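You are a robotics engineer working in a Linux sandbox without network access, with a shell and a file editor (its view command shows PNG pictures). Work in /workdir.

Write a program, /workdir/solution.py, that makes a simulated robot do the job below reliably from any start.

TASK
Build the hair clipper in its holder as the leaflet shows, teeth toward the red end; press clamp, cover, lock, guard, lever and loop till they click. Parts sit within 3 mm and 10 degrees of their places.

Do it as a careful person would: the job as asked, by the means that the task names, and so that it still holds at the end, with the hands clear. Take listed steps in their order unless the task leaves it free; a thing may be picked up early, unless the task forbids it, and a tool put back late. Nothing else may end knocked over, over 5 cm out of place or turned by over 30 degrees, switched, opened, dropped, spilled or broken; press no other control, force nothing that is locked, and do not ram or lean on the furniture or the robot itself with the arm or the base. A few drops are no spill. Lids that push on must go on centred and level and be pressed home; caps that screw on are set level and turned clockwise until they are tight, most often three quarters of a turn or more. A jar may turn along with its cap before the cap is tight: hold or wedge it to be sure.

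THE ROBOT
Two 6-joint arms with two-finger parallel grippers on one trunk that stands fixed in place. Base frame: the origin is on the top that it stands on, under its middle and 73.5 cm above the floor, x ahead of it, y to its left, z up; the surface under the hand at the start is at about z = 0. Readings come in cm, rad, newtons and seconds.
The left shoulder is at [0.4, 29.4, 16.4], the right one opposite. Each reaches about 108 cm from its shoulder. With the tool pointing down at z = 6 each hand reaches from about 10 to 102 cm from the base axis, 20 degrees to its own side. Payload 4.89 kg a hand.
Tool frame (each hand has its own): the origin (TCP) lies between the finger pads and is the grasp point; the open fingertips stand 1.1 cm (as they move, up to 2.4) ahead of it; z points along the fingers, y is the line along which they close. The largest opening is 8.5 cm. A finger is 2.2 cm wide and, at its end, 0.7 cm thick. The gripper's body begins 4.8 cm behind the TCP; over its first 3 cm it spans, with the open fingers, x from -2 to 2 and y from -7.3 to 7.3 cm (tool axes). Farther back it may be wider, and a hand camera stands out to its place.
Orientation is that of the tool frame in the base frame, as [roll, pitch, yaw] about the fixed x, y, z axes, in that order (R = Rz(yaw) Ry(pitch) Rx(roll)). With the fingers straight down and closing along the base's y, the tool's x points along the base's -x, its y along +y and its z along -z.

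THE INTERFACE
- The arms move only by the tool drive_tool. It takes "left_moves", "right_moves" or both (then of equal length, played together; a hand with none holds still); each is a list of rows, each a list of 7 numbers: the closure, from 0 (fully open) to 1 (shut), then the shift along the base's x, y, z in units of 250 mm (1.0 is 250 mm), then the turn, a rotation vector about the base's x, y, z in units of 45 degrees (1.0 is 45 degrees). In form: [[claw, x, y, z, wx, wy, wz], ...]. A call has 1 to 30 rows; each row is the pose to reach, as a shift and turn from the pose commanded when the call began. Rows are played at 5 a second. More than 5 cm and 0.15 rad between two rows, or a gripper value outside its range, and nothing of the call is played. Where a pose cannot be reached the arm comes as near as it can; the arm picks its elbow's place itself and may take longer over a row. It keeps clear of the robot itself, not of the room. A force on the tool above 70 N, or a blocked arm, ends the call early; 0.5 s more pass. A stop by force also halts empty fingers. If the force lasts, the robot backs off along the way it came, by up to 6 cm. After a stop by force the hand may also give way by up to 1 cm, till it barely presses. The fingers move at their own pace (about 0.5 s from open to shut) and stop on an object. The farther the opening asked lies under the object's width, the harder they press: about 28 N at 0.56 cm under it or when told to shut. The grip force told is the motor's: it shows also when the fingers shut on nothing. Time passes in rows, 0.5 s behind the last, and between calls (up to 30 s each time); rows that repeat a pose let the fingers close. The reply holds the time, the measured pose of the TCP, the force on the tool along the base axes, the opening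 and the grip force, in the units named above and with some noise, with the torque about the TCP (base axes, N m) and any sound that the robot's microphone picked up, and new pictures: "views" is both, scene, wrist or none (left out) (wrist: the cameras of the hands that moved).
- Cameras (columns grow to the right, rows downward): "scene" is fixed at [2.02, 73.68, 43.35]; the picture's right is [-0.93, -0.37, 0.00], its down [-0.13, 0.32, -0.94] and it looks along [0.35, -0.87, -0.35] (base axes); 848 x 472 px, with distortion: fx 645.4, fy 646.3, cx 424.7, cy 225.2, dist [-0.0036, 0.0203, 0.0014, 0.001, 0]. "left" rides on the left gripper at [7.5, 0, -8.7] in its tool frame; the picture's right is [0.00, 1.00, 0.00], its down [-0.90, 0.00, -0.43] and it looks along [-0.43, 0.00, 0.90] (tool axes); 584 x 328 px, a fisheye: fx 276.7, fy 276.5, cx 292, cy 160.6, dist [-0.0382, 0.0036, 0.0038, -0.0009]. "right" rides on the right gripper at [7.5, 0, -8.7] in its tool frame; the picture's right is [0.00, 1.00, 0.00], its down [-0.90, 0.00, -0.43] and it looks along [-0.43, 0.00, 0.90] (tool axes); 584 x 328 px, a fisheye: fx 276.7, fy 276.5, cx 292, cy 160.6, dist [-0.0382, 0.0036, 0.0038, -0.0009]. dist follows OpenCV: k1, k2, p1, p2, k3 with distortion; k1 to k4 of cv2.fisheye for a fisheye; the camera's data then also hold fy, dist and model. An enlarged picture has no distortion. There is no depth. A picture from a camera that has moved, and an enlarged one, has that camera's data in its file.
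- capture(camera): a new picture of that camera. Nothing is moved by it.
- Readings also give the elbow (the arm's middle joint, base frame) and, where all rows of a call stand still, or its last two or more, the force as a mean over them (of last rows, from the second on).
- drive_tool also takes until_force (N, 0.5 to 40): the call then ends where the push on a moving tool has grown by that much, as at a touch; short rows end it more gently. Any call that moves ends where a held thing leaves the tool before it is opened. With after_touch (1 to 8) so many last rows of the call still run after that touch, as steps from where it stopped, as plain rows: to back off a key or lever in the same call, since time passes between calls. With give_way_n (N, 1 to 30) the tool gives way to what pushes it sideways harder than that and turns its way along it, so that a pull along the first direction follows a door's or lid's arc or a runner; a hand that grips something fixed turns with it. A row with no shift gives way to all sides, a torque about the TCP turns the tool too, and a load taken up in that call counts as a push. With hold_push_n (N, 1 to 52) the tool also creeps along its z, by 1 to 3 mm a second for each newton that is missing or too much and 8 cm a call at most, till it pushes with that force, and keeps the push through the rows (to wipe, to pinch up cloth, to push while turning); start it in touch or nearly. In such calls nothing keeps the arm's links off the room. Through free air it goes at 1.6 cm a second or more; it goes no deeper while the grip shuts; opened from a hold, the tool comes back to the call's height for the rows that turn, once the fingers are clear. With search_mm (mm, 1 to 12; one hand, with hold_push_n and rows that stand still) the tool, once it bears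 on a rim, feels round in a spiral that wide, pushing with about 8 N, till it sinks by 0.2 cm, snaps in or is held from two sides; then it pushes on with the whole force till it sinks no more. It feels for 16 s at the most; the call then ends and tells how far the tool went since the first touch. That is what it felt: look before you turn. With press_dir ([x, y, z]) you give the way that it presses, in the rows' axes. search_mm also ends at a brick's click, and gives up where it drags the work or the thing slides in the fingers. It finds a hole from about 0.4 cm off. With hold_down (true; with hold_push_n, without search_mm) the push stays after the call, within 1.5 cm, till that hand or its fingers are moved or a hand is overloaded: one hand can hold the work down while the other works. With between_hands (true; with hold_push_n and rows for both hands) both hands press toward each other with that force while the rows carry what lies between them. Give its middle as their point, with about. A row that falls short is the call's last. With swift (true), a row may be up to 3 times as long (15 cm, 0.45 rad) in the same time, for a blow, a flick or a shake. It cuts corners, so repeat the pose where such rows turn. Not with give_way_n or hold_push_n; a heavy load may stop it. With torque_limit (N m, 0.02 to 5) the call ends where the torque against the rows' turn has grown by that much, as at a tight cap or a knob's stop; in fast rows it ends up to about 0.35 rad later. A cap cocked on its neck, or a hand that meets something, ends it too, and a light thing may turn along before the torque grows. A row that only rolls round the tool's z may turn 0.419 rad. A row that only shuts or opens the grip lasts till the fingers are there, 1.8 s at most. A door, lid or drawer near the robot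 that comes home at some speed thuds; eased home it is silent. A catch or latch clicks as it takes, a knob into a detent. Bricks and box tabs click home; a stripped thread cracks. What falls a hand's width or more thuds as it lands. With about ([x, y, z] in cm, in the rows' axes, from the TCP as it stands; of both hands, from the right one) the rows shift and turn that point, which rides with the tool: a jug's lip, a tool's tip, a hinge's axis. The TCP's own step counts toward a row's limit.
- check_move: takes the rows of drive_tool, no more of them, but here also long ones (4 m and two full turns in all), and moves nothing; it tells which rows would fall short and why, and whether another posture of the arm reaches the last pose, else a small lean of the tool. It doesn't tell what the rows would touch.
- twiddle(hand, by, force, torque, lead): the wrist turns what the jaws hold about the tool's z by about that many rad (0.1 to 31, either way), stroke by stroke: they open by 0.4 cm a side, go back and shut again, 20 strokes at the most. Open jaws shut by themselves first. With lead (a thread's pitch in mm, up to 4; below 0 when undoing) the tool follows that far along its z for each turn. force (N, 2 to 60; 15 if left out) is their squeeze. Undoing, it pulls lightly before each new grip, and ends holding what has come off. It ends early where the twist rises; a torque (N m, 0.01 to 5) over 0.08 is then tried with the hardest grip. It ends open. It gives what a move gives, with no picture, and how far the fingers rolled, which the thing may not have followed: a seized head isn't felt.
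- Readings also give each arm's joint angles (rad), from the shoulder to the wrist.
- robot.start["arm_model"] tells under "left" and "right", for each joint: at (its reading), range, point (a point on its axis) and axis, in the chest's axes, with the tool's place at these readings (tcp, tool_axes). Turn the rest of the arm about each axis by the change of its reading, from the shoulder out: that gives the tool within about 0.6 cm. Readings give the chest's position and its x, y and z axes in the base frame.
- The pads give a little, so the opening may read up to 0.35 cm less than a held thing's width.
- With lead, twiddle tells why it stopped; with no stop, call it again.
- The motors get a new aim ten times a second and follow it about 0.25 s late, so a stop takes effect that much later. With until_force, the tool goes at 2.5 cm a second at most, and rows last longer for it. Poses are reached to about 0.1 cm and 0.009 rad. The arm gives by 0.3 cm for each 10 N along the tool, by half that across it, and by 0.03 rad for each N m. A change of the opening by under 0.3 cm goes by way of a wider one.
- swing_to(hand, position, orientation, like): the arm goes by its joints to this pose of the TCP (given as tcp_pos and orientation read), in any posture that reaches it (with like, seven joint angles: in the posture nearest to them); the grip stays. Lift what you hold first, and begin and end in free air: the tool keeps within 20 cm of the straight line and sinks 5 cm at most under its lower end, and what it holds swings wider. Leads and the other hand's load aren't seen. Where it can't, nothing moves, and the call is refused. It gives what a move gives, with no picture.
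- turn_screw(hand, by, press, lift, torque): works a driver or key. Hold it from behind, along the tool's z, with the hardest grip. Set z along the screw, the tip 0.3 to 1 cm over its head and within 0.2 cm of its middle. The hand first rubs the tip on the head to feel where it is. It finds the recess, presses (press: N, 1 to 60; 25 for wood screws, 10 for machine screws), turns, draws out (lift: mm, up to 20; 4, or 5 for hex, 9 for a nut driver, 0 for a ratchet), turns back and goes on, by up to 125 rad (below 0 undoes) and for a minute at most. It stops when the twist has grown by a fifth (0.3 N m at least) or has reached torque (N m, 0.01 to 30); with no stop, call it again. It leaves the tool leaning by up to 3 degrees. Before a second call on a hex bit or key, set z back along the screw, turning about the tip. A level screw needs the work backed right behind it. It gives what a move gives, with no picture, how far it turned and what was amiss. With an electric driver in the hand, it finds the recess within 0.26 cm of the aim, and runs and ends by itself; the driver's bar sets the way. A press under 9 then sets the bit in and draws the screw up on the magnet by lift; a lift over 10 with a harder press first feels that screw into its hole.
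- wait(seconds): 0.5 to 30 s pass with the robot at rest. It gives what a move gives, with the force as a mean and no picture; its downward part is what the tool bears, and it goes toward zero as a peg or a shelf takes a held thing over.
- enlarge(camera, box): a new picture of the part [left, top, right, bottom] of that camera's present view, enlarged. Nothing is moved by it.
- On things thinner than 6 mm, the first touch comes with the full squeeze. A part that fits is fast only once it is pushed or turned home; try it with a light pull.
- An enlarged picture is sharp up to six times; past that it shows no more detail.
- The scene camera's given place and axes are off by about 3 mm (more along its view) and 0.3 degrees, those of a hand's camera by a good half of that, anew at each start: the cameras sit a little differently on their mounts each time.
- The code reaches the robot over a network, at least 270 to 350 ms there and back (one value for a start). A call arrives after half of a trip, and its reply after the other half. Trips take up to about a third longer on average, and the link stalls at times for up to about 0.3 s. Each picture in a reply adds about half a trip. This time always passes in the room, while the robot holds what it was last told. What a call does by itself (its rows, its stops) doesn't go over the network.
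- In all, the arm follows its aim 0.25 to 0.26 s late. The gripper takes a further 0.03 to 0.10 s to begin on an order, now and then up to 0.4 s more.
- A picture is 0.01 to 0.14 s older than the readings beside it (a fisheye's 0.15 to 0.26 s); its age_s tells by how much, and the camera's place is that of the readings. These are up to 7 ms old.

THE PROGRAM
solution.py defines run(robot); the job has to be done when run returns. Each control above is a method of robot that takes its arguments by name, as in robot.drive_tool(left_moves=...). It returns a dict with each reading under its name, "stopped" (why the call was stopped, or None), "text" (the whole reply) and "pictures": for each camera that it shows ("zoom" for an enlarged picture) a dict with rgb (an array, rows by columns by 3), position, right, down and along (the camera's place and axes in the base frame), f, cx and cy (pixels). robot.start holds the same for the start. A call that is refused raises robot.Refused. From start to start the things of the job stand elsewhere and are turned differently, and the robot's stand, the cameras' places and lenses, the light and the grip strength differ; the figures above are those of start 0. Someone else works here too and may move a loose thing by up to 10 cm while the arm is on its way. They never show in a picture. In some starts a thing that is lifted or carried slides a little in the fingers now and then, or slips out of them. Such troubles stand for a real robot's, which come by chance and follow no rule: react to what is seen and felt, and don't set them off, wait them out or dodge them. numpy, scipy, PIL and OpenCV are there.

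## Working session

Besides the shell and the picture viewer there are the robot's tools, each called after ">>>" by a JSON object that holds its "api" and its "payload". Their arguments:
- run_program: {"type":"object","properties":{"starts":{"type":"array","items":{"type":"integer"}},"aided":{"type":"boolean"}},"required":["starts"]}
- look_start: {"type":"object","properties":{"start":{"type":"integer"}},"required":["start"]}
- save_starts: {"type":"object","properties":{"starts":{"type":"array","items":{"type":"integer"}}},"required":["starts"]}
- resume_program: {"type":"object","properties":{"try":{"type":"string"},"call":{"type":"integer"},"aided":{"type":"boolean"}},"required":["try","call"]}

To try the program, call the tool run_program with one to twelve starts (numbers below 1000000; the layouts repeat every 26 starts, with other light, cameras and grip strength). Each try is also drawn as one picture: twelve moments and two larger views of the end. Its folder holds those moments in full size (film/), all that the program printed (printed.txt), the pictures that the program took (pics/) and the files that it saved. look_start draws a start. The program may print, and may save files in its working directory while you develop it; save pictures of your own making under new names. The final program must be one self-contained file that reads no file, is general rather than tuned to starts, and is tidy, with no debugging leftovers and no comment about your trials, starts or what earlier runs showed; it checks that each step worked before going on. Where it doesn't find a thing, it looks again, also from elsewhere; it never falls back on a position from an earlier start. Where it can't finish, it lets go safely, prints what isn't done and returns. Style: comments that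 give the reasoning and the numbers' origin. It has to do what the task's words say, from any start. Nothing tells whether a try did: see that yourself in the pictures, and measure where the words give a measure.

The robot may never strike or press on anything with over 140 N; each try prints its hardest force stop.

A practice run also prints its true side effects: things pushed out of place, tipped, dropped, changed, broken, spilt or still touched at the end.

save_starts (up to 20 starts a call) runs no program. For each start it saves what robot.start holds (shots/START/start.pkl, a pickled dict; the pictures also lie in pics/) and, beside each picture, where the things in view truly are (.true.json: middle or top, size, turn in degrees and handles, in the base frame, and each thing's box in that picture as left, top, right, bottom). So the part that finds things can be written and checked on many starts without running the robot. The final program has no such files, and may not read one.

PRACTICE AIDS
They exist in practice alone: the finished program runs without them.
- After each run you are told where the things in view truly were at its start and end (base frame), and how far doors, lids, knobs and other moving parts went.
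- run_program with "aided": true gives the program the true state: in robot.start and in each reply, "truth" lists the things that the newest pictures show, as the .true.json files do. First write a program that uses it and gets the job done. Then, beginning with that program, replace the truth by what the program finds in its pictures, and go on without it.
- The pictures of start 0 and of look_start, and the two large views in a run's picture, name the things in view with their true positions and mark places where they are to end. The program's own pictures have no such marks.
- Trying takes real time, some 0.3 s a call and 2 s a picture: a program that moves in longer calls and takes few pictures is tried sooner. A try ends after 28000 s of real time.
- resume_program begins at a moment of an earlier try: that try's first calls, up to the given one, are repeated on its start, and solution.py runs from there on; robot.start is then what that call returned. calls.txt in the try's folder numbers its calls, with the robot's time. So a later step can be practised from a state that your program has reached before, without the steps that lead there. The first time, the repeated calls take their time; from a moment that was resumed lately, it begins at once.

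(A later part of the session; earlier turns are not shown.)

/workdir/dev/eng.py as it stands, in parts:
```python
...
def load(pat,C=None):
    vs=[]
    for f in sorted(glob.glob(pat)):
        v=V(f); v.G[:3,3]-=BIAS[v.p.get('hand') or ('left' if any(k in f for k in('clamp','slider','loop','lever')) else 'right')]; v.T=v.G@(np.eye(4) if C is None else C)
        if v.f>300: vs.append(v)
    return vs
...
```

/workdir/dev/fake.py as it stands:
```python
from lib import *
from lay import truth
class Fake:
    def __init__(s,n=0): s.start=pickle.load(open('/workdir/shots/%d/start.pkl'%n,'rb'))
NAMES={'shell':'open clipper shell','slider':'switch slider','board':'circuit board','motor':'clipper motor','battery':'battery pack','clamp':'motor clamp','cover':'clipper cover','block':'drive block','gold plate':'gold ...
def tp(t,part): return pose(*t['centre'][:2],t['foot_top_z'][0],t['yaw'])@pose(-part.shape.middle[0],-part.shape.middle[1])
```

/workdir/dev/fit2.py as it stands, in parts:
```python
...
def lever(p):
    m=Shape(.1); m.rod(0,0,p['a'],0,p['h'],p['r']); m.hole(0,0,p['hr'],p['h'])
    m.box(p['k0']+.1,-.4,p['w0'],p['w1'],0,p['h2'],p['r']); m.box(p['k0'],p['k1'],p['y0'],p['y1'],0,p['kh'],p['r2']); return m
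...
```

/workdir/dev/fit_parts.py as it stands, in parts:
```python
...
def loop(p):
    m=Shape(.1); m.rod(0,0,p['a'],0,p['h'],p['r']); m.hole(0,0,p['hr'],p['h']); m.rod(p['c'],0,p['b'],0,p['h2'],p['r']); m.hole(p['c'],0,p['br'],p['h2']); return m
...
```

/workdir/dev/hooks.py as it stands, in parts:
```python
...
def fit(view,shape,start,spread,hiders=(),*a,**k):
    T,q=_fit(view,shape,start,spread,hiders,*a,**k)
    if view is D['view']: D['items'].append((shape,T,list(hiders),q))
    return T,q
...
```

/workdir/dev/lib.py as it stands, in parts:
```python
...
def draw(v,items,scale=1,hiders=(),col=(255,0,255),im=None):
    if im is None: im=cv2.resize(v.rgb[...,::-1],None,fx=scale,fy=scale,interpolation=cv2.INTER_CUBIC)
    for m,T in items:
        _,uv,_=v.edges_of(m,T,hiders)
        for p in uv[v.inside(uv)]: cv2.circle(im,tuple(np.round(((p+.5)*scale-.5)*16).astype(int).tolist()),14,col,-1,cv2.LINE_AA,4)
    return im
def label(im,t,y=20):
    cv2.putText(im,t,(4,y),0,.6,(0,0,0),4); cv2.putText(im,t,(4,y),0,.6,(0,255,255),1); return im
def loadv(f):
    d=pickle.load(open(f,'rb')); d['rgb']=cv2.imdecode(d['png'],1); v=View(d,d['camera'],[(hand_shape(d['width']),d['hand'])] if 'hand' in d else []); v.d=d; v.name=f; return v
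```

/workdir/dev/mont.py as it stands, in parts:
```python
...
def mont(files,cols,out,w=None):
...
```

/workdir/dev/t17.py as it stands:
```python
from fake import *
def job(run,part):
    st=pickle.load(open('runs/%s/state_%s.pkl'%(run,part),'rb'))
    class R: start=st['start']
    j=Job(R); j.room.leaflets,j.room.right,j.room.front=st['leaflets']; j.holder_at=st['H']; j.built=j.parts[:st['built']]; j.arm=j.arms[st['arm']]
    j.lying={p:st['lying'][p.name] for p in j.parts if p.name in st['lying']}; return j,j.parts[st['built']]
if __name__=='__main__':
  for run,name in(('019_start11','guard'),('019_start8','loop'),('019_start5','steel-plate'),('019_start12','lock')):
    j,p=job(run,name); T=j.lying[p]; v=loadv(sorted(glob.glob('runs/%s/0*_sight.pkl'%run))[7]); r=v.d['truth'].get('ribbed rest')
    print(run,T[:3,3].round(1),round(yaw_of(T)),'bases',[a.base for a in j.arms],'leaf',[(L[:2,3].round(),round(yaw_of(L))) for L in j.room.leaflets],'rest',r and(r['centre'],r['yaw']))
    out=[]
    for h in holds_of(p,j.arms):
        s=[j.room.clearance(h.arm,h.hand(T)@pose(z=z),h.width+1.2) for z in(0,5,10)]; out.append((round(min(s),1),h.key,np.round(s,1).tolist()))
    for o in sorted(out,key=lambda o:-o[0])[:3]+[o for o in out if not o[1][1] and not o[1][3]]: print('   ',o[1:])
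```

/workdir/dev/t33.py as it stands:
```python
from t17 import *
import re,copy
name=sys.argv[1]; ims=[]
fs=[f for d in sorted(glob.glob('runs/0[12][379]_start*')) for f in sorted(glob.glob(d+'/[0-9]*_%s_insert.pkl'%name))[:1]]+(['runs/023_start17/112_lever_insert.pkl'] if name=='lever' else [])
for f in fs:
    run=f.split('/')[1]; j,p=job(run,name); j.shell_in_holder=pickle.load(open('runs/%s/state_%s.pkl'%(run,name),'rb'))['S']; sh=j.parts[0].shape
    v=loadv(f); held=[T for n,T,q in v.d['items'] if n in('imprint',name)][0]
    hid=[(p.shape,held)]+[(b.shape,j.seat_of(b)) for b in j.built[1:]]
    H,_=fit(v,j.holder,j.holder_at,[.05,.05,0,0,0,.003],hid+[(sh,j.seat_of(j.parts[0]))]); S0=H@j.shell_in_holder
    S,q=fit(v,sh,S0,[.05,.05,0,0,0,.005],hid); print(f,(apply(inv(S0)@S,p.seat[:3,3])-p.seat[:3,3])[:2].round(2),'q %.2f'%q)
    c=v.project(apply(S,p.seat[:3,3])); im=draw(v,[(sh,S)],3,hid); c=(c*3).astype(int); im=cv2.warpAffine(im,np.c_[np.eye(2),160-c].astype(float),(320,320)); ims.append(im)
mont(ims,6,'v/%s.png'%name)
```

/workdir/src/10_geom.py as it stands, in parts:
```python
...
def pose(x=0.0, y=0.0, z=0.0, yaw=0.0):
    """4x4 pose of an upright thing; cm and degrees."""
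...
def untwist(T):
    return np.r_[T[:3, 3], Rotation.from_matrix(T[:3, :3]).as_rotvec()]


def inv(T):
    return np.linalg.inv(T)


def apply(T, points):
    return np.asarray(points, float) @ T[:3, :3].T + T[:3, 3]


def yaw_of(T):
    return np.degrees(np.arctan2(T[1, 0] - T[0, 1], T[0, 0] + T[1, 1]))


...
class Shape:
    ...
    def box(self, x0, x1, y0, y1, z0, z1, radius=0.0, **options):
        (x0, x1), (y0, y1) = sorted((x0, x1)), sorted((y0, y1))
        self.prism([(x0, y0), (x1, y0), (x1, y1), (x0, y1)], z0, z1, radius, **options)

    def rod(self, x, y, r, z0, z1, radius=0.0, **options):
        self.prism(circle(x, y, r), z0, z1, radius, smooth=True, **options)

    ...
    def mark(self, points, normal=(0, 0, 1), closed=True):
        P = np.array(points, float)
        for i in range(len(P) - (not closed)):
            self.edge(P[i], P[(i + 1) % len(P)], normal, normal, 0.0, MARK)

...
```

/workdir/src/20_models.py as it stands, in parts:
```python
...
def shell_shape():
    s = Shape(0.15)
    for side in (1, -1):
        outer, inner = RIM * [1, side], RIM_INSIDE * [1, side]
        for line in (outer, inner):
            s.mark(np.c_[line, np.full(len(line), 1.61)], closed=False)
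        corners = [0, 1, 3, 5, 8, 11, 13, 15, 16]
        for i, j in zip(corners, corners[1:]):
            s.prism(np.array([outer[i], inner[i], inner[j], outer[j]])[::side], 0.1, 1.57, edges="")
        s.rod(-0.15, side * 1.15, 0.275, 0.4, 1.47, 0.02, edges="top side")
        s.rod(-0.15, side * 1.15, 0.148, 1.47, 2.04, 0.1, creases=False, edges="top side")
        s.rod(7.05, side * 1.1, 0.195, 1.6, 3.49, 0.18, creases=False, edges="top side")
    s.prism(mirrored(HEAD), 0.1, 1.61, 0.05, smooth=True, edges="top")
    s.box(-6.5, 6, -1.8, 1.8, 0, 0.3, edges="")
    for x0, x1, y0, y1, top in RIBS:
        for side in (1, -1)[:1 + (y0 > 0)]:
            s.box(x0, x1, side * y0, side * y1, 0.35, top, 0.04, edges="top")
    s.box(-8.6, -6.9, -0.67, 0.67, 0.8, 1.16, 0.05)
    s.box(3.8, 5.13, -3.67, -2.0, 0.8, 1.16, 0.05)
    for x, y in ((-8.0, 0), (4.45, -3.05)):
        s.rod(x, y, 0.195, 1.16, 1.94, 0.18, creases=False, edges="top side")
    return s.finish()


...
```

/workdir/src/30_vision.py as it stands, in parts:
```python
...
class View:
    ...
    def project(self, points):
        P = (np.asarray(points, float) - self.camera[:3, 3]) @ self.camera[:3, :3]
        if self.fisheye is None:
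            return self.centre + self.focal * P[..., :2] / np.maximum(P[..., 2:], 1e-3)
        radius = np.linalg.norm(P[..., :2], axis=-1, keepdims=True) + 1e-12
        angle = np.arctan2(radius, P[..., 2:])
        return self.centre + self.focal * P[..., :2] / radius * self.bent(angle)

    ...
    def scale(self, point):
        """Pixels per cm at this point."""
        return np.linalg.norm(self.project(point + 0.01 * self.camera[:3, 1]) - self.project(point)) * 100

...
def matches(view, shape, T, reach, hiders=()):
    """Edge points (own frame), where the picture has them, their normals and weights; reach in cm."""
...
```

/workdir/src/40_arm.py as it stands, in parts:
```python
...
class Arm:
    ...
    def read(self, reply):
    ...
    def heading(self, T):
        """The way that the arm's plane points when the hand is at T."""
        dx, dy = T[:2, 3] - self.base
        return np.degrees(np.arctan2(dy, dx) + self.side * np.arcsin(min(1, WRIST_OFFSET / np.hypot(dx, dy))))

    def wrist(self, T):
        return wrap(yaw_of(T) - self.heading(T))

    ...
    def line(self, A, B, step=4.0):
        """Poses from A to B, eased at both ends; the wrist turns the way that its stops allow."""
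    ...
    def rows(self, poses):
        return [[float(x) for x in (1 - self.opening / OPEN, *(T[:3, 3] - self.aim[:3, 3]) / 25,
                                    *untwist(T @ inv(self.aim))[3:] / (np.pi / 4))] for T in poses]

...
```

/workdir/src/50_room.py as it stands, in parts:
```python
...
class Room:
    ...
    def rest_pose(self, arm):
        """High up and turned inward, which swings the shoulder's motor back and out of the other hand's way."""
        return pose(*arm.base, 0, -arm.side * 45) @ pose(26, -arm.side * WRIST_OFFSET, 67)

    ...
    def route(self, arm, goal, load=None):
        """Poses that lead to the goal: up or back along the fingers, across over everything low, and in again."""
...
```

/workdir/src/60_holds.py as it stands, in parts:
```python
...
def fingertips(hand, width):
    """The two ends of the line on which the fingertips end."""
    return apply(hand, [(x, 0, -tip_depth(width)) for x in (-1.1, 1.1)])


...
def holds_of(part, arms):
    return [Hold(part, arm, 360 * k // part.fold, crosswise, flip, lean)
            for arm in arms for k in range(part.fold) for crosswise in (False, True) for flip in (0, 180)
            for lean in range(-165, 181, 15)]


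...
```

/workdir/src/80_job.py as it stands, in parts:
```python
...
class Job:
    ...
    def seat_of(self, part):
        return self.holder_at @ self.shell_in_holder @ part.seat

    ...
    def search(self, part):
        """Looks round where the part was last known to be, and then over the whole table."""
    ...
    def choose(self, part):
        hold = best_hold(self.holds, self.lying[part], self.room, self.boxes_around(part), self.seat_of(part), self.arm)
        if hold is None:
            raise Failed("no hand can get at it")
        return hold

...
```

View /workdir/v/a.png

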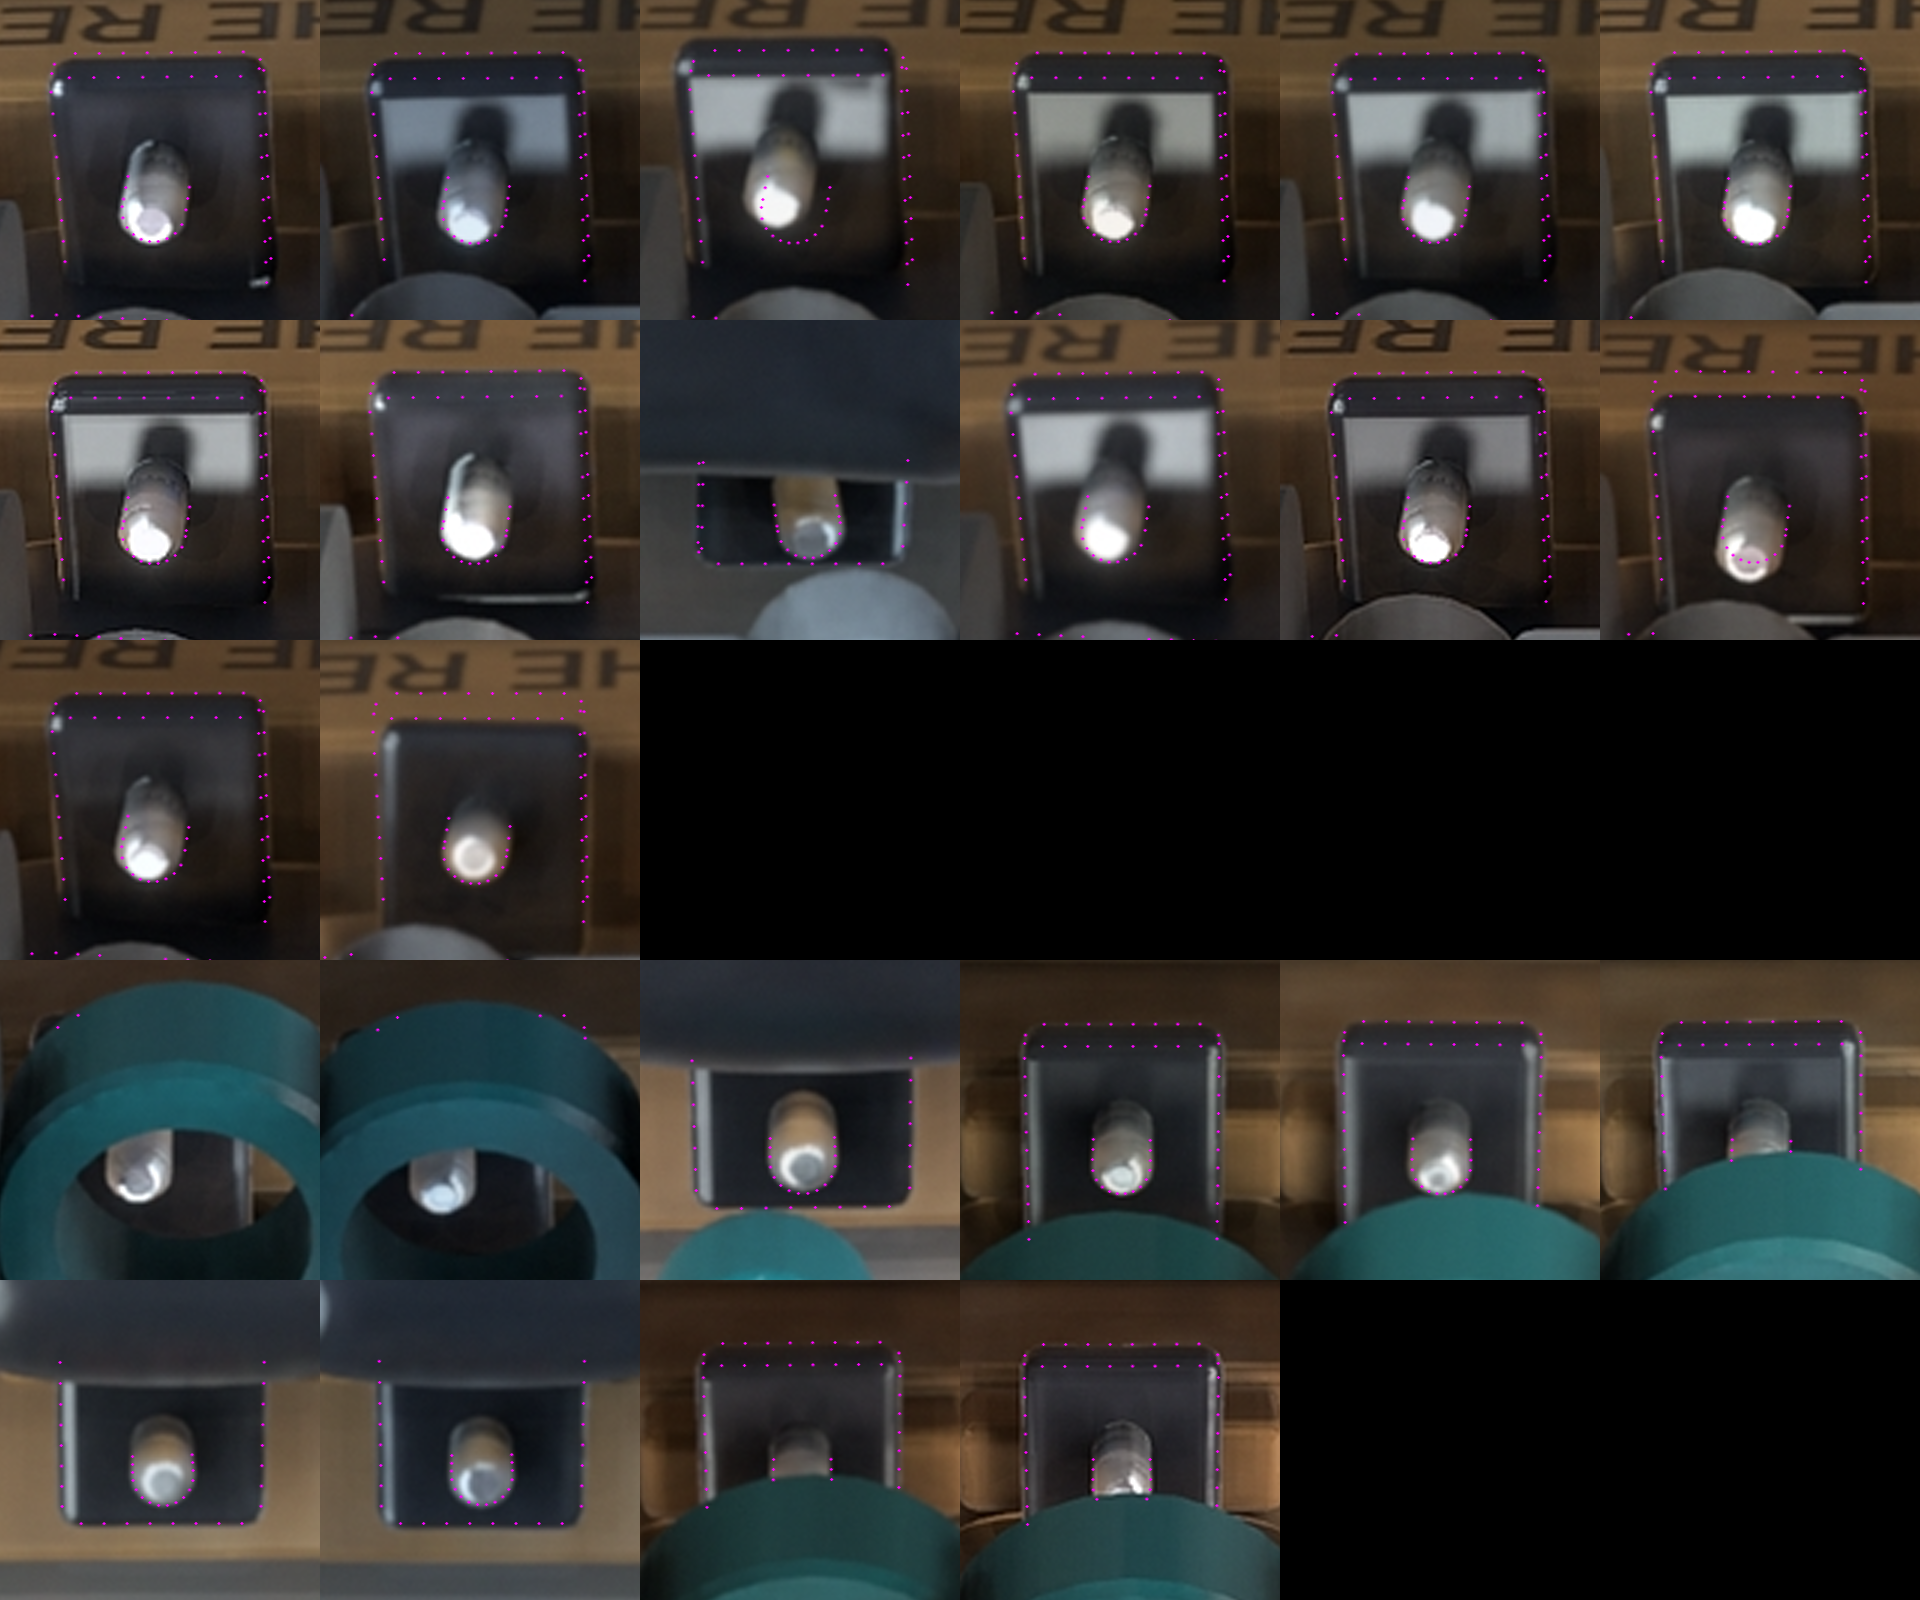

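```bash
cd /workdir && python3 - <<'E'
import re
s=open('src/20_models.py').read()
s=s.replace('''    s.box(-8.6, -6.9, -0.67, 0.67, 0.8, 1.16, 0.05)
    s.box(3.8, 5.13, -3.67, -2.0, 0.8, 1.16, 0.05)
    for x, y in ((-8.0, 0), (4.45, -3.05)):
        s.rod(x, y, 0.195, 1.16, 1.94, 0.18, creases=False, edges="top side")
''','''    for x0, x1, y0, y1 in ((-8.63, -6.9, -0.67, 0.67), (3.78, 5.12, -3.68, -2.0)):     # the tabs for loop and lever
        s.box(x0, x1, y0, y1, 0.8, 1.16, 0.1, creases=False)
        s.mark([(x0 + 0.1, y0 + 0.1, 1.16), (x1 - 0.1, y0 + 0.1, 1.16), (x1 - 0.1, y1 - 0.1, 1.16),
                (x0 + 0.1, y1 - 0.1, 1.16)])
    s.spacing = 0.06    # their pins are what matters
    for x, y in ((-8.0, 0), (4.45, -3.05)):
        s.rod(x, y, 0.195, 1.16, 1.94, 0.18, creases=False, edges="top side")
''')
open('src/20_models.py','w').write(s)
E
python3 dev/t33.py lever; python3 dev/t33.py loop; python3 - <<'E'
import cv2,numpy as np
cv2.imwrite('/workdir/v/a.png',np.vstack([cv2.imread('/workdir/v/lever.png'),cv2.imread('/workdir/v/loop.png')]))
E
```

```text
runs/017_start1/082_lever_insert.pkl [-0.01  0.03] q 0.44
runs/017_start3/087_lever_insert.pkl [0.07 0.03] q 0.51
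runs/017_start4/082_lever_insert.pkl [ 0.11 -0.03] q 0.33
runs/019_start13/082_lever_insert.pkl [-0.03  0.  ] q 0.49
runs/019_start14/095_lever_insert.pkl [0.   0.02] q 0.46
runs/019_start15/085_lever_insert.pkl [-0.06  0.02] q 0.58
runs/019_start16/093_lever_insert.pkl [ 0.02 -0.  ] q 0.57
runs/019_start8/100_lever_insert.pkl [-0.03 -0.01] q 0.41
runs/019_start9/084_lever_insert.pkl [ 0.02 -0.02] q 0.60
runs/023_start17/111_lever_insert.pkl [0.06 0.01] q 0.41
runs/023_start18/086_lever_insert.pkl [0.04 0.  ] q 0.63
runs/023_start19/100_lever_insert.pkl [ 0.04 -0.02] q 0.40
runs/023_start20/085_lever_insert.pkl [ 0.07 -0.01] q 0.38
runs/023_start17/112_lever_insert.pkl [-0.06 -0.09] q 0.47
runs/017_start1/087_loop_insert.pkl [0. 0.] q 0.00
runs/017_start3/095_loop_insert.pkl [-0. -0.] q 0.00
runs/017_start4/087_loop_insert.pkl [ 0.03 -0.1 ] q 0.57
runs/019_start13/087_loop_insert.pkl [0.02 0.02] q 0.66
runs/019_start14/100_loop_insert.pkl [ 0.01 -0.12] q 0.67
runs/019_start15/090_loop_insert.pkl [ 0.01 -0.09] q 0.66
runs/019_start16/098_loop_insert.pkl [-0.01 -0.08] q 0.57
runs/019_start9/089_loop_insert.pkl [-0.04 -0.05] q 0.51
runs/023_start19/105_loop_insert.pkl [ 0.03 -0.08] q 0.53
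runs/023_start20/093_loop_insert.pkl [ 0.04 -0.04] q 0.58
```

View /workdir/v/a.png

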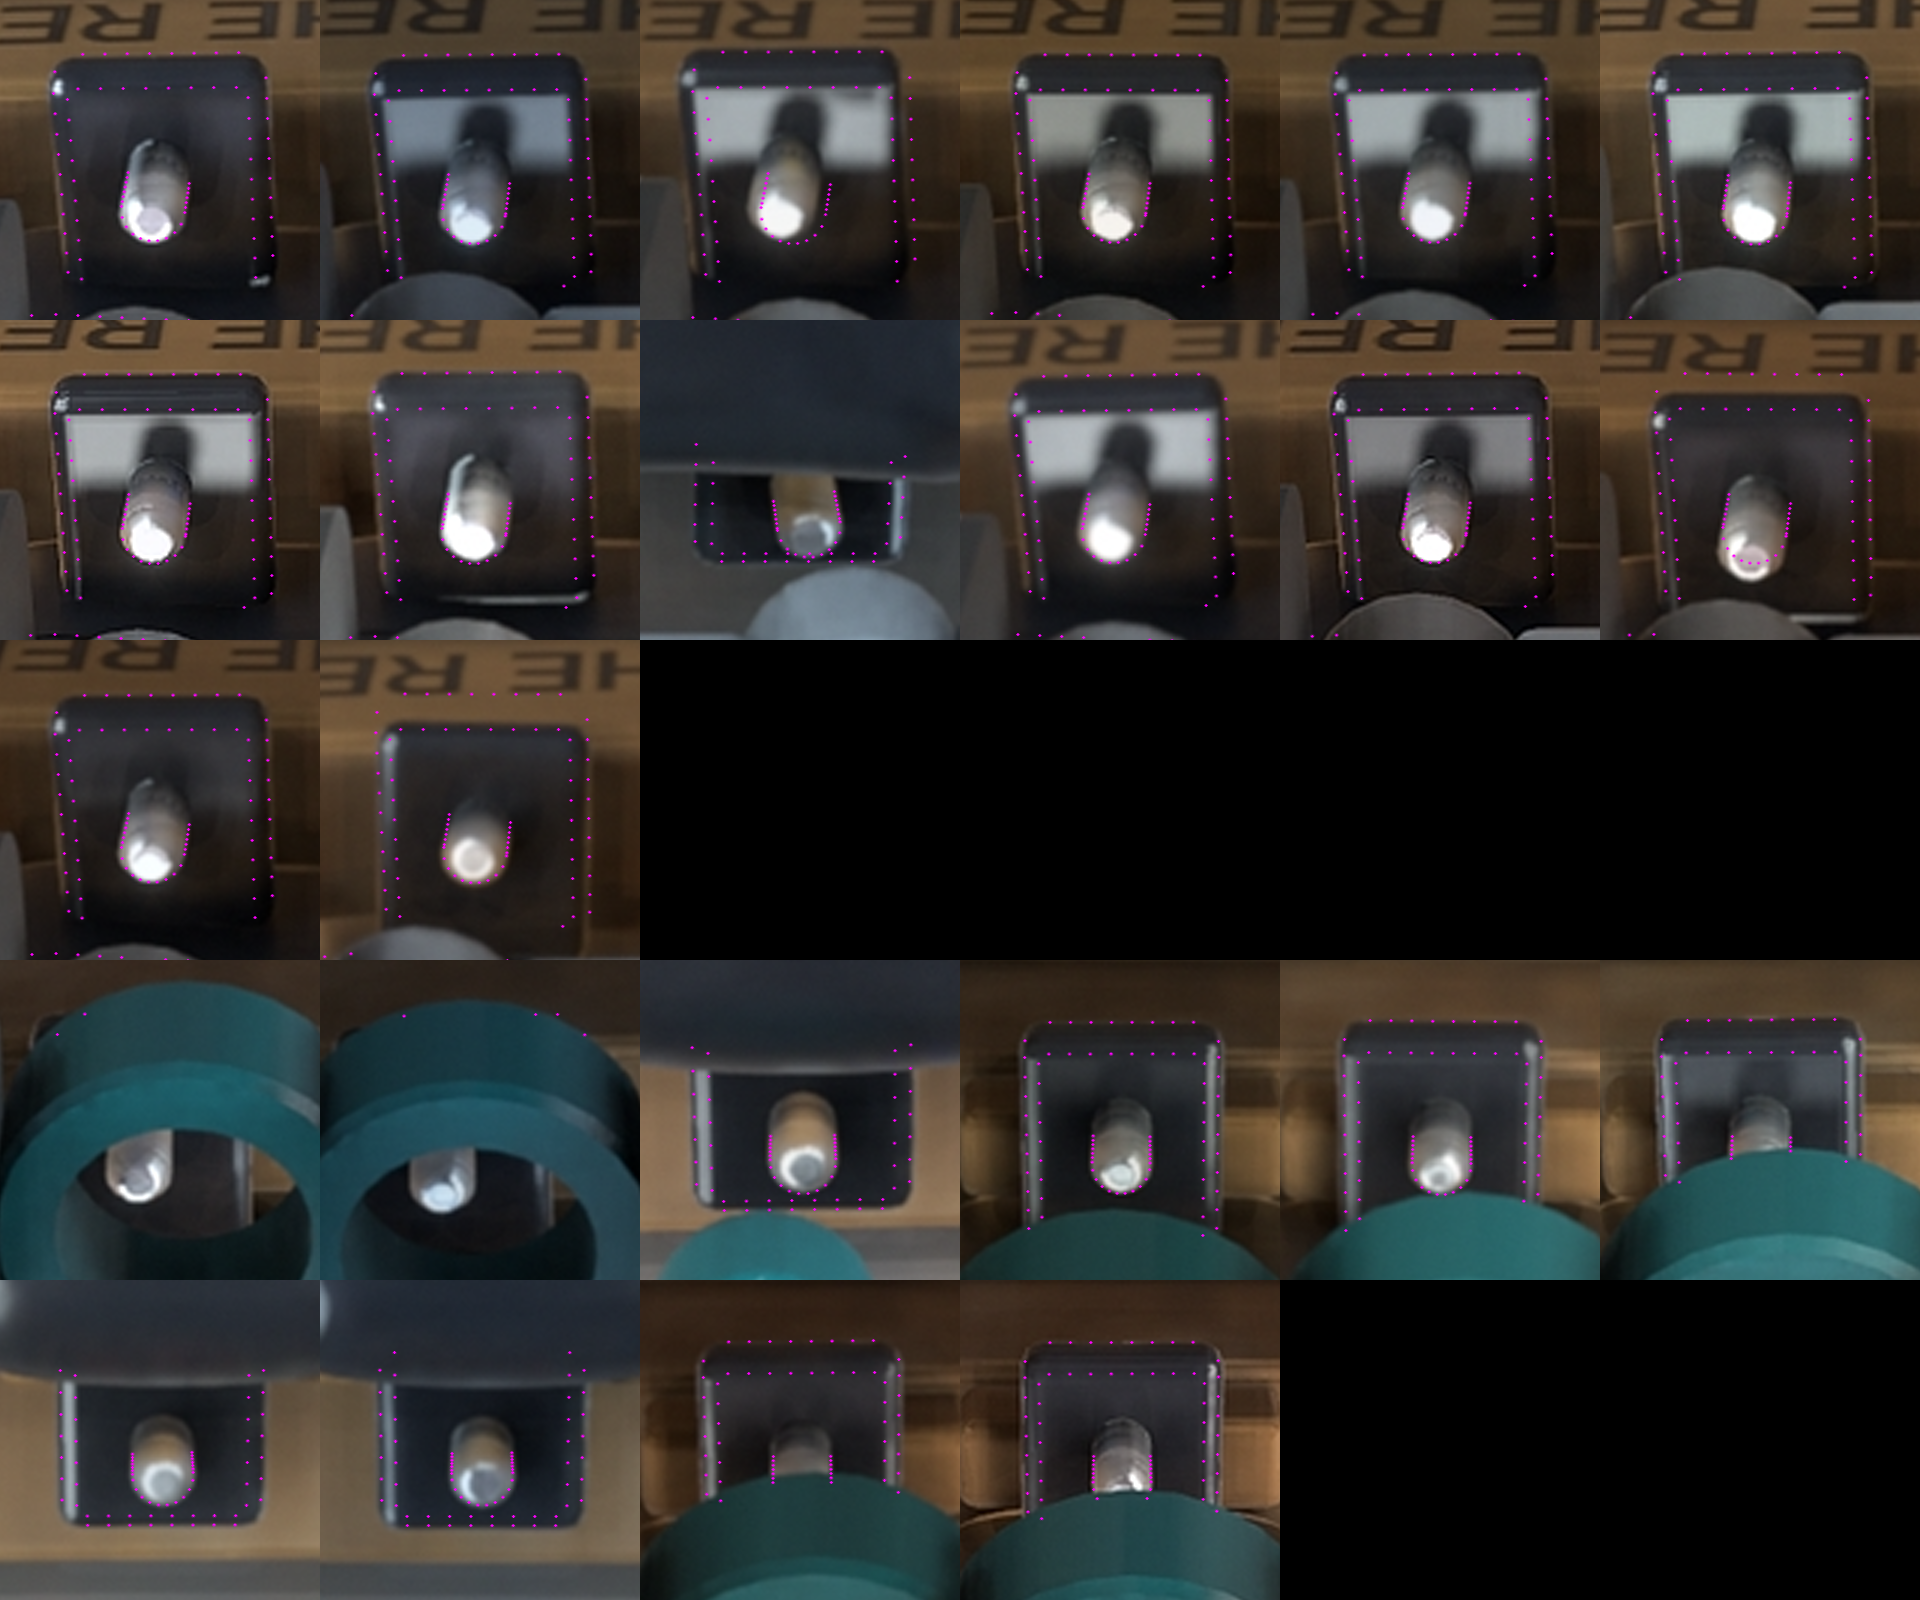

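```bash
cd /workdir && cat > dev/t32.py <<'E'
# shell fit in insert views: one start against five
from t17 import *
import re,copy,collections,multiprocessing as mp
def one(f):
    run,name=re.search(r'runs/(.*)/\d+_(.*)_(?:insert|seated)',f).groups(); j,p=job(run,name); j.shell_in_holder=pickle.load(open('runs/%s/state_%s.pkl'%(run,name),'rb'))['S']
    v=loadv(f); held=[T for n,T,q in v.d['items'] if n in(p.name,'imprint')] if 'insert' in f else [j.seat_of(p)]
    hid=[(p.shape,held[0])]+[(b.shape,j.seat_of(b)) for b in j.built[1:]]; sh=j.parts[0].shape
    H,_=fit(v,j.holder,j.holder_at,[.05,.05,0,0,0,.003],hid+[(sh,j.seat_of(j.parts[0]))]); S0=H@j.shell_in_holder; out=[]
    F=[fit(v,sh,S0@pose(x,y),[.05,.05,0,0,0,.005],hid) for x,y in((0,0),(.15,0),(-.15,0),(0,.15),(0,-.15))]
    for S,q in(F[0],max(F,key=lambda f:f[1]+.03*(f is F[0]))):
        out+=[*(apply(inv(S0)@S,p.seat[:3,3])-p.seat[:3,3])[:2],q]
    c=v.project(apply(S,p.seat[:3,3])); im=draw(v,[(sh,F[0][0])],2,hid); im=draw(v,[(sh,S)],2,hid,(0,255,0),im); c=(c*2).astype(int); im=cv2.warpAffine(im,np.c_[np.eye(2),240-c].astype(float),(480,480))
    return name,f,out,label(im,f[5:-4])
if __name__=='__main__':
    fs=[]; ims=[]
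    for d in sorted(glob.glob('runs/0[12][379]_start*')):
        for n in sys.argv[2:]:
            fs+=sorted(glob.glob(d+'/[0-9]*_%s_%s.pkl'%(n,sys.argv[1])))[:1]
    for n,f,o,im in mp.Pool(2).map(one,fs):
        if np.hypot(o[0]-o[3],o[1]-o[4])>.05: print(f[5:],np.round(o,2)); ims.append(im)
    print(len(fs)); mont(ims[:12],4,'v/a.png')
E
python3 dev/t32.py insert slider board motor battery block gold-plate steel-plate lock guard lever loop cover clamp
```

```text
017_start1/062_gold-plate_insert.pkl [ 0.07  0.    0.6   0.12 -0.    0.67]
017_start1/077_guard_insert.pkl [0.   0.   0.   0.15 0.   0.05]
017_start1/087_loop_insert.pkl [ 0.    0.    0.   -0.15 -0.    0.12]
017_start3/081_guard_insert.pkl [-0.    0.    0.    0.14 -0.    0.3 ]
017_start3/095_loop_insert.pkl [-0.   -0.    0.   -0.13 -0.    0.16]
017_start4/062_gold-plate_insert.pkl [ 0.05 -0.01  0.52  0.11 -0.02  0.56]
017_start4/067_steel-plate_insert.pkl [ 0.05 -0.    0.49  0.12 -0.03  0.61]
017_start4/082_lever_insert.pkl [ 0.11 -0.03  0.33  0.17 -0.04  0.45]
019_start11/064_cover_insert.pkl [ 0.    0.01  0.31  0.11 -0.    0.36]
019_start14/090_guard_insert.pkl [ 0.01 -0.    0.23  0.   -0.15  0.39]
019_start15/067_steel-plate_insert.pkl [ 0.06  0.02  0.47  0.11 -0.    0.57]
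019_start15/080_guard_insert.pkl [ 0.    0.    0.    0.15 -0.01  0.2 ]
019_start15/052_cover_insert.pkl [0.01 0.   0.29 0.12 0.01 0.35]
019_start16/088_guard_insert.pkl [ 0.02 -0.01  0.28  0.02 -0.23  0.34]
019_start7/039_motor_insert.pkl [0.08 0.   0.58 0.16 0.   0.66]
019_start8/095_guard_insert.pkl [-0.   -0.    0.    0.15 -0.01  0.17]
019_start8/051_clamp_insert.pkl [0.05 0.   0.55 0.1  0.   0.59]
019_start9/079_guard_insert.pkl [-0.03 -0.01  0.27 -0.01 -0.15  0.34]
023_start17/089_gold-plate_insert.pkl [ 0.03 -0.    0.46  0.07 -0.04  0.6 ]
023_start17/094_steel-plate_insert.pkl [ 0.01 -0.01  0.46  0.05 -0.06  0.63]
023_start17/099_lock_insert.pkl [-0.01 -0.    0.33  0.04 -0.06  0.5 ]
023_start17/106_guard_insert.pkl [ 0.02 -0.04  0.22 -0.   -0.21  0.36]
023_start19/095_guard_insert.pkl [-0.   -0.    0.    0.15 -0.01  0.14]
023_start19/100_lever_insert.pkl [ 0.04 -0.02  0.4   0.05  0.12  0.6 ]
023_start19/063_cover_insert.pkl [ 0.02 -0.    0.21 -0.19 -0.01  0.39]
217
```

View /workdir/v/a.png

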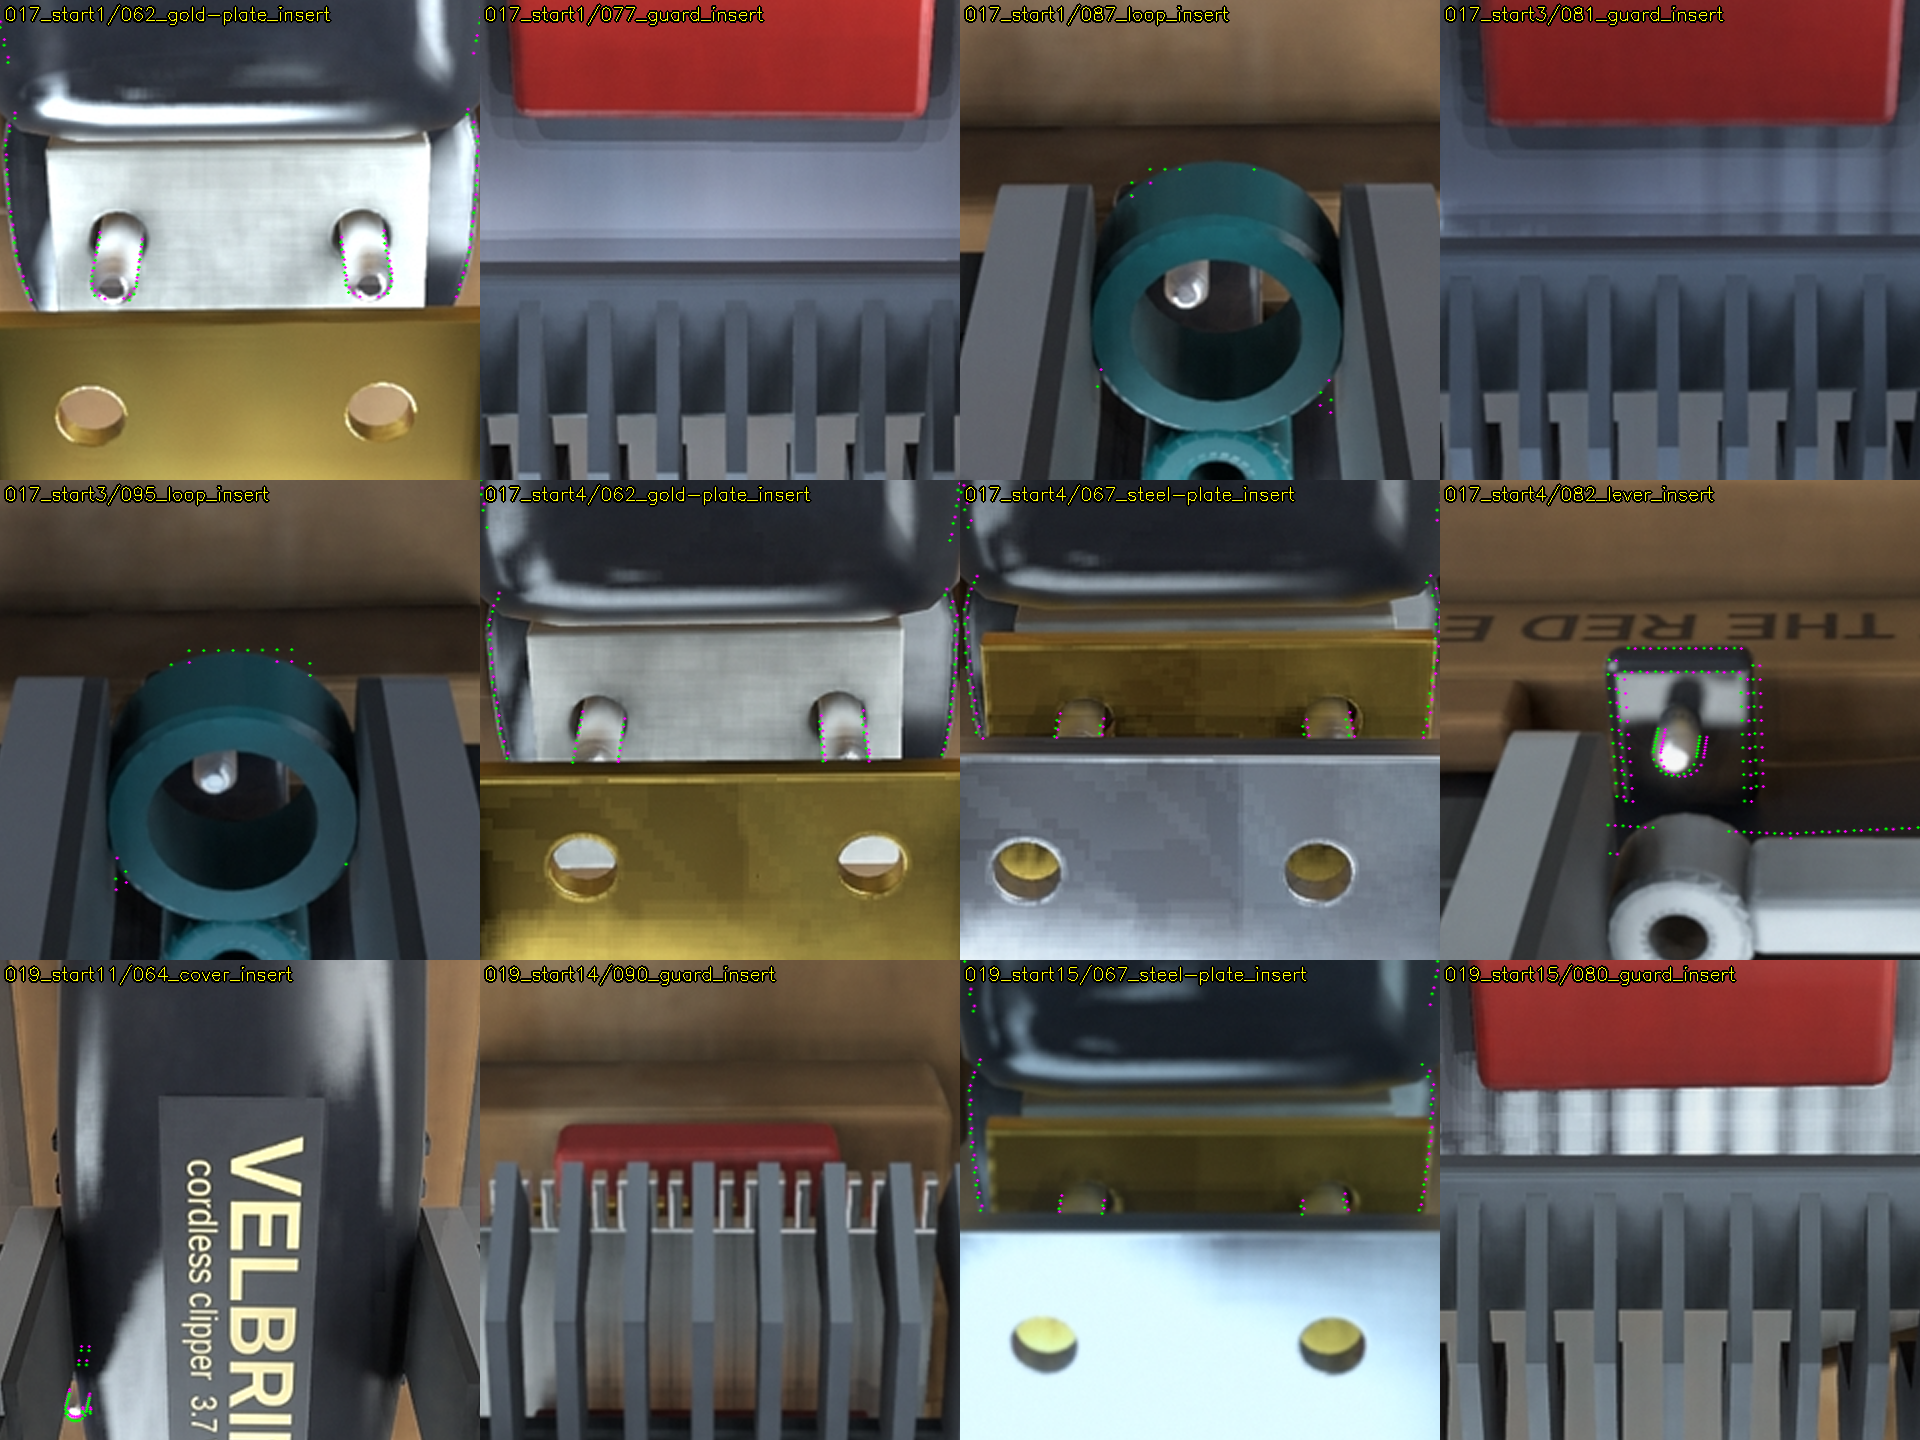

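```bash
cd /workdir && cat > dev/t34.py <<'E'
# bundle: offsets of the shell's feature groups
from t17 import *
import re,copy,collections,multiprocessing as mp
G=['headpins','posts','leverpin','looppin','levertab','levertabmark','looptab','looptabmark','head','rim','ribs']
def group(P):
    x,y,z=P.T; g=np.full(len(P),10)
    g[(abs(z-1.61)<.012)&(x<5.9)]=9; g[(x>5.8)&(z>1.5)&(z<1.63)&(np.hypot(x-7.05,abs(y)-1.1)>.3)]=8
    g[(np.hypot(x-7.05,abs(y)-1.1)<.25)&(z>1.63)]=0; g[(np.hypot(x+.15,abs(y)-1.15)<.3)]=1
    t=(y<-2.0)&(z<1.2); g[t]=4; g[t&(abs(z-1.16)<1e-4)]=5; t=(x<-6.9)&(z<1.2); g[t]=6; g[t&(abs(z-1.16)<1e-4)]=7
    g[(np.hypot(x-4.45,y+3.05)<.25)&(z>1.17)]=2; g[(np.hypot(x+8,y)<.25)&(z>1.17)]=3
    return g
def one(f):
    run,name=re.search(r'runs/(.*)/\d+_(.*)_(?:insert|seated)',f).groups(); j,p=job(run,name); j.shell_in_holder=pickle.load(open('runs/%s/state_%s.pkl'%(run,name),'rb'))['S']
    v=loadv(f); held=[T for n,T,q in v.d['items'] if n in(p.name,'imprint')] if 'insert' in f else [j.seat_of(p)]
    hid=[(p.shape,held[0])]*(name!='shell')+[(b.shape,j.seat_of(b)) for b in j.built[1:]]; sh=j.parts[0].shape
    S,q=fit(v,sh,j.seat_of(j.parts[0]),[.15,.15,0,0,0,.02],hid)
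    if q<.4: return None
    P,px,n,w=matches(v,sh,S,.1,hid); sc=v.scale(apply(S,P.mean(0)))
    r=((v.project(apply(S,P))-px)*n).sum(1)/sc
    Jp=np.stack([((v.project(apply(S,P+1e-3*np.eye(3)[k]))-v.project(apply(S,P)))*n).sum(1)/sc/1e-3 for k in range(3)],1)
    J=np.c_[Jp[:,:2],-P[:,1]*Jp[:,0]+P[:,0]*Jp[:,1]]
    return r,w,J,Jp,group(P)
if __name__=='__main__':
    fs=[f for f in sorted(glob.glob('runs/0[12][379]_start*/[0-9]*_insert.pkl')+glob.glob('runs/0[12][379]_start*/[0-9]*_seated.pkl')) if 'shell_insert' not in f]
    R=[r for r in mp.Pool(2).map(one,fs) if r]; print(len(fs),len(R)); u=np.zeros((len(G),3)); V=np.zeros((len(R),3))
    for it in range(12):
        A=np.eye(u.size)*np.repeat([1]*10+[1e6],3)*10; b=-A@u.ravel(); cnt=np.zeros(len(G)); keep=[]
        for i,(r,w,J,Jp,g) in enumerate(R):
            e=r+J@V[i]+(Jp*u[g]).sum(1); W=w/(1+(e/.04)**2)
            B=np.zeros((len(r),len(G),3)); B[np.arange(len(r)),g]=Jp; B=B.reshape(len(r),-1)
            Hi=np.linalg.inv(J.T@(J*W[:,None])+.05*np.eye(3)); C=B.T@(J*W[:,None])
            A+=B.T@(B*W[:,None])-C@Hi@C.T; b+=-(B.T@(W*e)-C@Hi@(J.T@(W*e))); keep.append((Hi,C,J.T@(W*e))); cnt+=np.bincount(g,W,len(G))
        d=np.linalg.solve(A,b); u+=d.reshape(-1,3)
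        for i,(Hi,C,ge) in enumerate(keep): V[i]-=Hi@(ge+C.T@d)
    for n,x,c in zip(G,u,cnt): print(n.ljust(14),x.round(3),int(c))
E
time python3 dev/t34.py
```

```text
504 425
headpins       [-0.004 -0.005  0.003] 9811
posts          [-0.    -0.001  0.016] 8439
leverpin       [-0.    -0.004 -0.007] 6000
looppin        [-0.026 -0.001 -0.021] 998
levertab       [-0.002  0.006  0.032] 6069
levertabmark   [-0.012 -0.047  0.078] 4938
looptab        [-0.004 -0.022  0.006] 695
looptabmark    [-0.035  0.004  0.038] 489
head           [-0.008 -0.007  0.004] 12265
rim            [-0.018 -0.001  0.019] 41446
ribs           [0. 0. 0.] 18273
real	1m2.545s
user	1m54.814s
sys	0m1.267s
```

```bash
cd /workdir && dev/lg 023_start18 loop 260 | head -40; tail -5 runs/023_start18/calls.txt | cut -c1-1500
```

```text
== loop t 697 call 340 cpu 83
 recognise True q [0.69 0.69 0.69] at [17.4, 42.0, 0.5] err [-0.1 0. ] -1 tilt 0 est 0
 truth in seat [-21.38 -17.55 -4.09] yaw -151 tilt 0 [0.0, 0.9]
Stopped: row 4 steps farther than a row can; nothing moved. Not built in: loop
342 711.9 s drive_tool
343 714.8 s drive_tool
344 715.2 s enlarge
345 723.3 s drive_tool
346 726.2 s drive_tool
```

```bash
cd /workdir && cat > dev/t35.py <<'E'
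from t17 import *
j,p=job('023_start18','loop'); v=loadv(sorted(glob.glob('runs/023_start18/*loop_recognise.pkl'))[-1]); T=[T for n,T,q in sorted(v.d['items'],key=lambda i:i[2])][-1]
j.lying[p]=T; j.holds=holds_of(p,j.arms); h=j.choose(p); arm=h.arm; print(h.key,arm.base,v.d['arm'])
arm.aim=v.d['hand']; other=j.arms[arm is j.arms[0]]; other.aim=j.room.rest_pose(other)
hand=h.hand(T); above=pose(z=apply(T,p.shape.hull)[:,2].max()+.3-fingertips(hand,h.width)[:,2].min()); arm.opening=h.width+1.2
way=j.room.route(arm,above@hand@pose(z=1.2)); P=[arm.aim]
for g in way: P+=arm.line(P[-1],g); print('goal',g[:3,3],yaw_of(g),arm.wrist(g),arm.heading(g))
R=np.array(arm.rows(P))
for a,b,A,B in zip(R,R[1:],P,P[1:]): print(np.linalg.norm((b-a)[1:4])*25,np.linalg.norm((b-a)[4:])*np.pi/4,np.linalg.norm(untwist(inv(A)@B)[3:]),(b[4:]*45).round())
E
python3 dev/t35.py
```

```text
('right', False, 0, -30) [  6. -42.] left
goal [22.44 45.06 11.25] -151.14739773977 138.24516530235587 70.60743695787409
goal [18.376 40.085 11.215] 118.08594080310627 45.949235395282386 72.13670540782388
goal [18.376 40.085  4.886] 118.08594080310627 45.949235395282386 72.13670540782388
0.0 6.995132164679639e-16 7.051310680832342e-16 [ 0. -0. -0.]
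0.1860064667453398 0.04590810284669064 0.04590810284669063 [-0. -0. -3.]
0.46506042723605545 0.11476882062376603 0.1147688206237125 [-0. -0. -9.]
0.46513111324060885 0.11476841029694401 0.11476841029501286 [ -0.  -0. -16.]
0.46520501918069473 0.11476854229608796 0.11476854228463908 [ -0.  -0. -22.]
0.46528194624506786 0.11476916282568021 0.11476916278692048 [ -0.  -0. -29.]
0.46535573696408805 0.11476874859977859 0.11476874850109389 [ -0.  -0. -36.]
0.4654305319772465 0.11476831664924457 0.11476831643805964 [ -0.  -0. -42.]
0.46550992850115447 0.11476874912301412 0.11476874872100783 [ -0.  -0. -49.]
0.46559016225186567 0.11476911285968842 0.11476911215617276 [ -0.  -0. -55.]
0.46566828827861295 0.1147686773111228 0.11476867615535467 [ -0.  -0. -62.]
0.4657474926899709 0.11476822314918159 0.11476822134130049 [ -0.  -0. -68.]
0.46583270263290094 0.11476895919197581 0.11476895647221591 [ -0.  -0. -75.]
0.46591656049209546 0.11476906725282414 0.1147690632886704 [ -0.  -0. -82.]
0.465999340947432 0.11476861023671614 0.11476860460733673 [ -0.  -0. -88.]
0.18642089067597364 0.045906749635229484 0.04590674678893629 [ -0.   0. -91.]
0.904220016138897 1.9599907020698118e-17 1.18088382101676e-16 [ -0.   0. -91.]
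2.260550040347258 8.292054870336344e-18 1.698548090896537e-16 [ -0.   0. -91.]
2.260550040347277 3.49142708006024e-16 3.032624460467745e-16 [ -0.   0. -91.]
0.9042200161389048 3.487949991201811e-16 1.060105376521915e-16 [ -0.   0. -91.]
```

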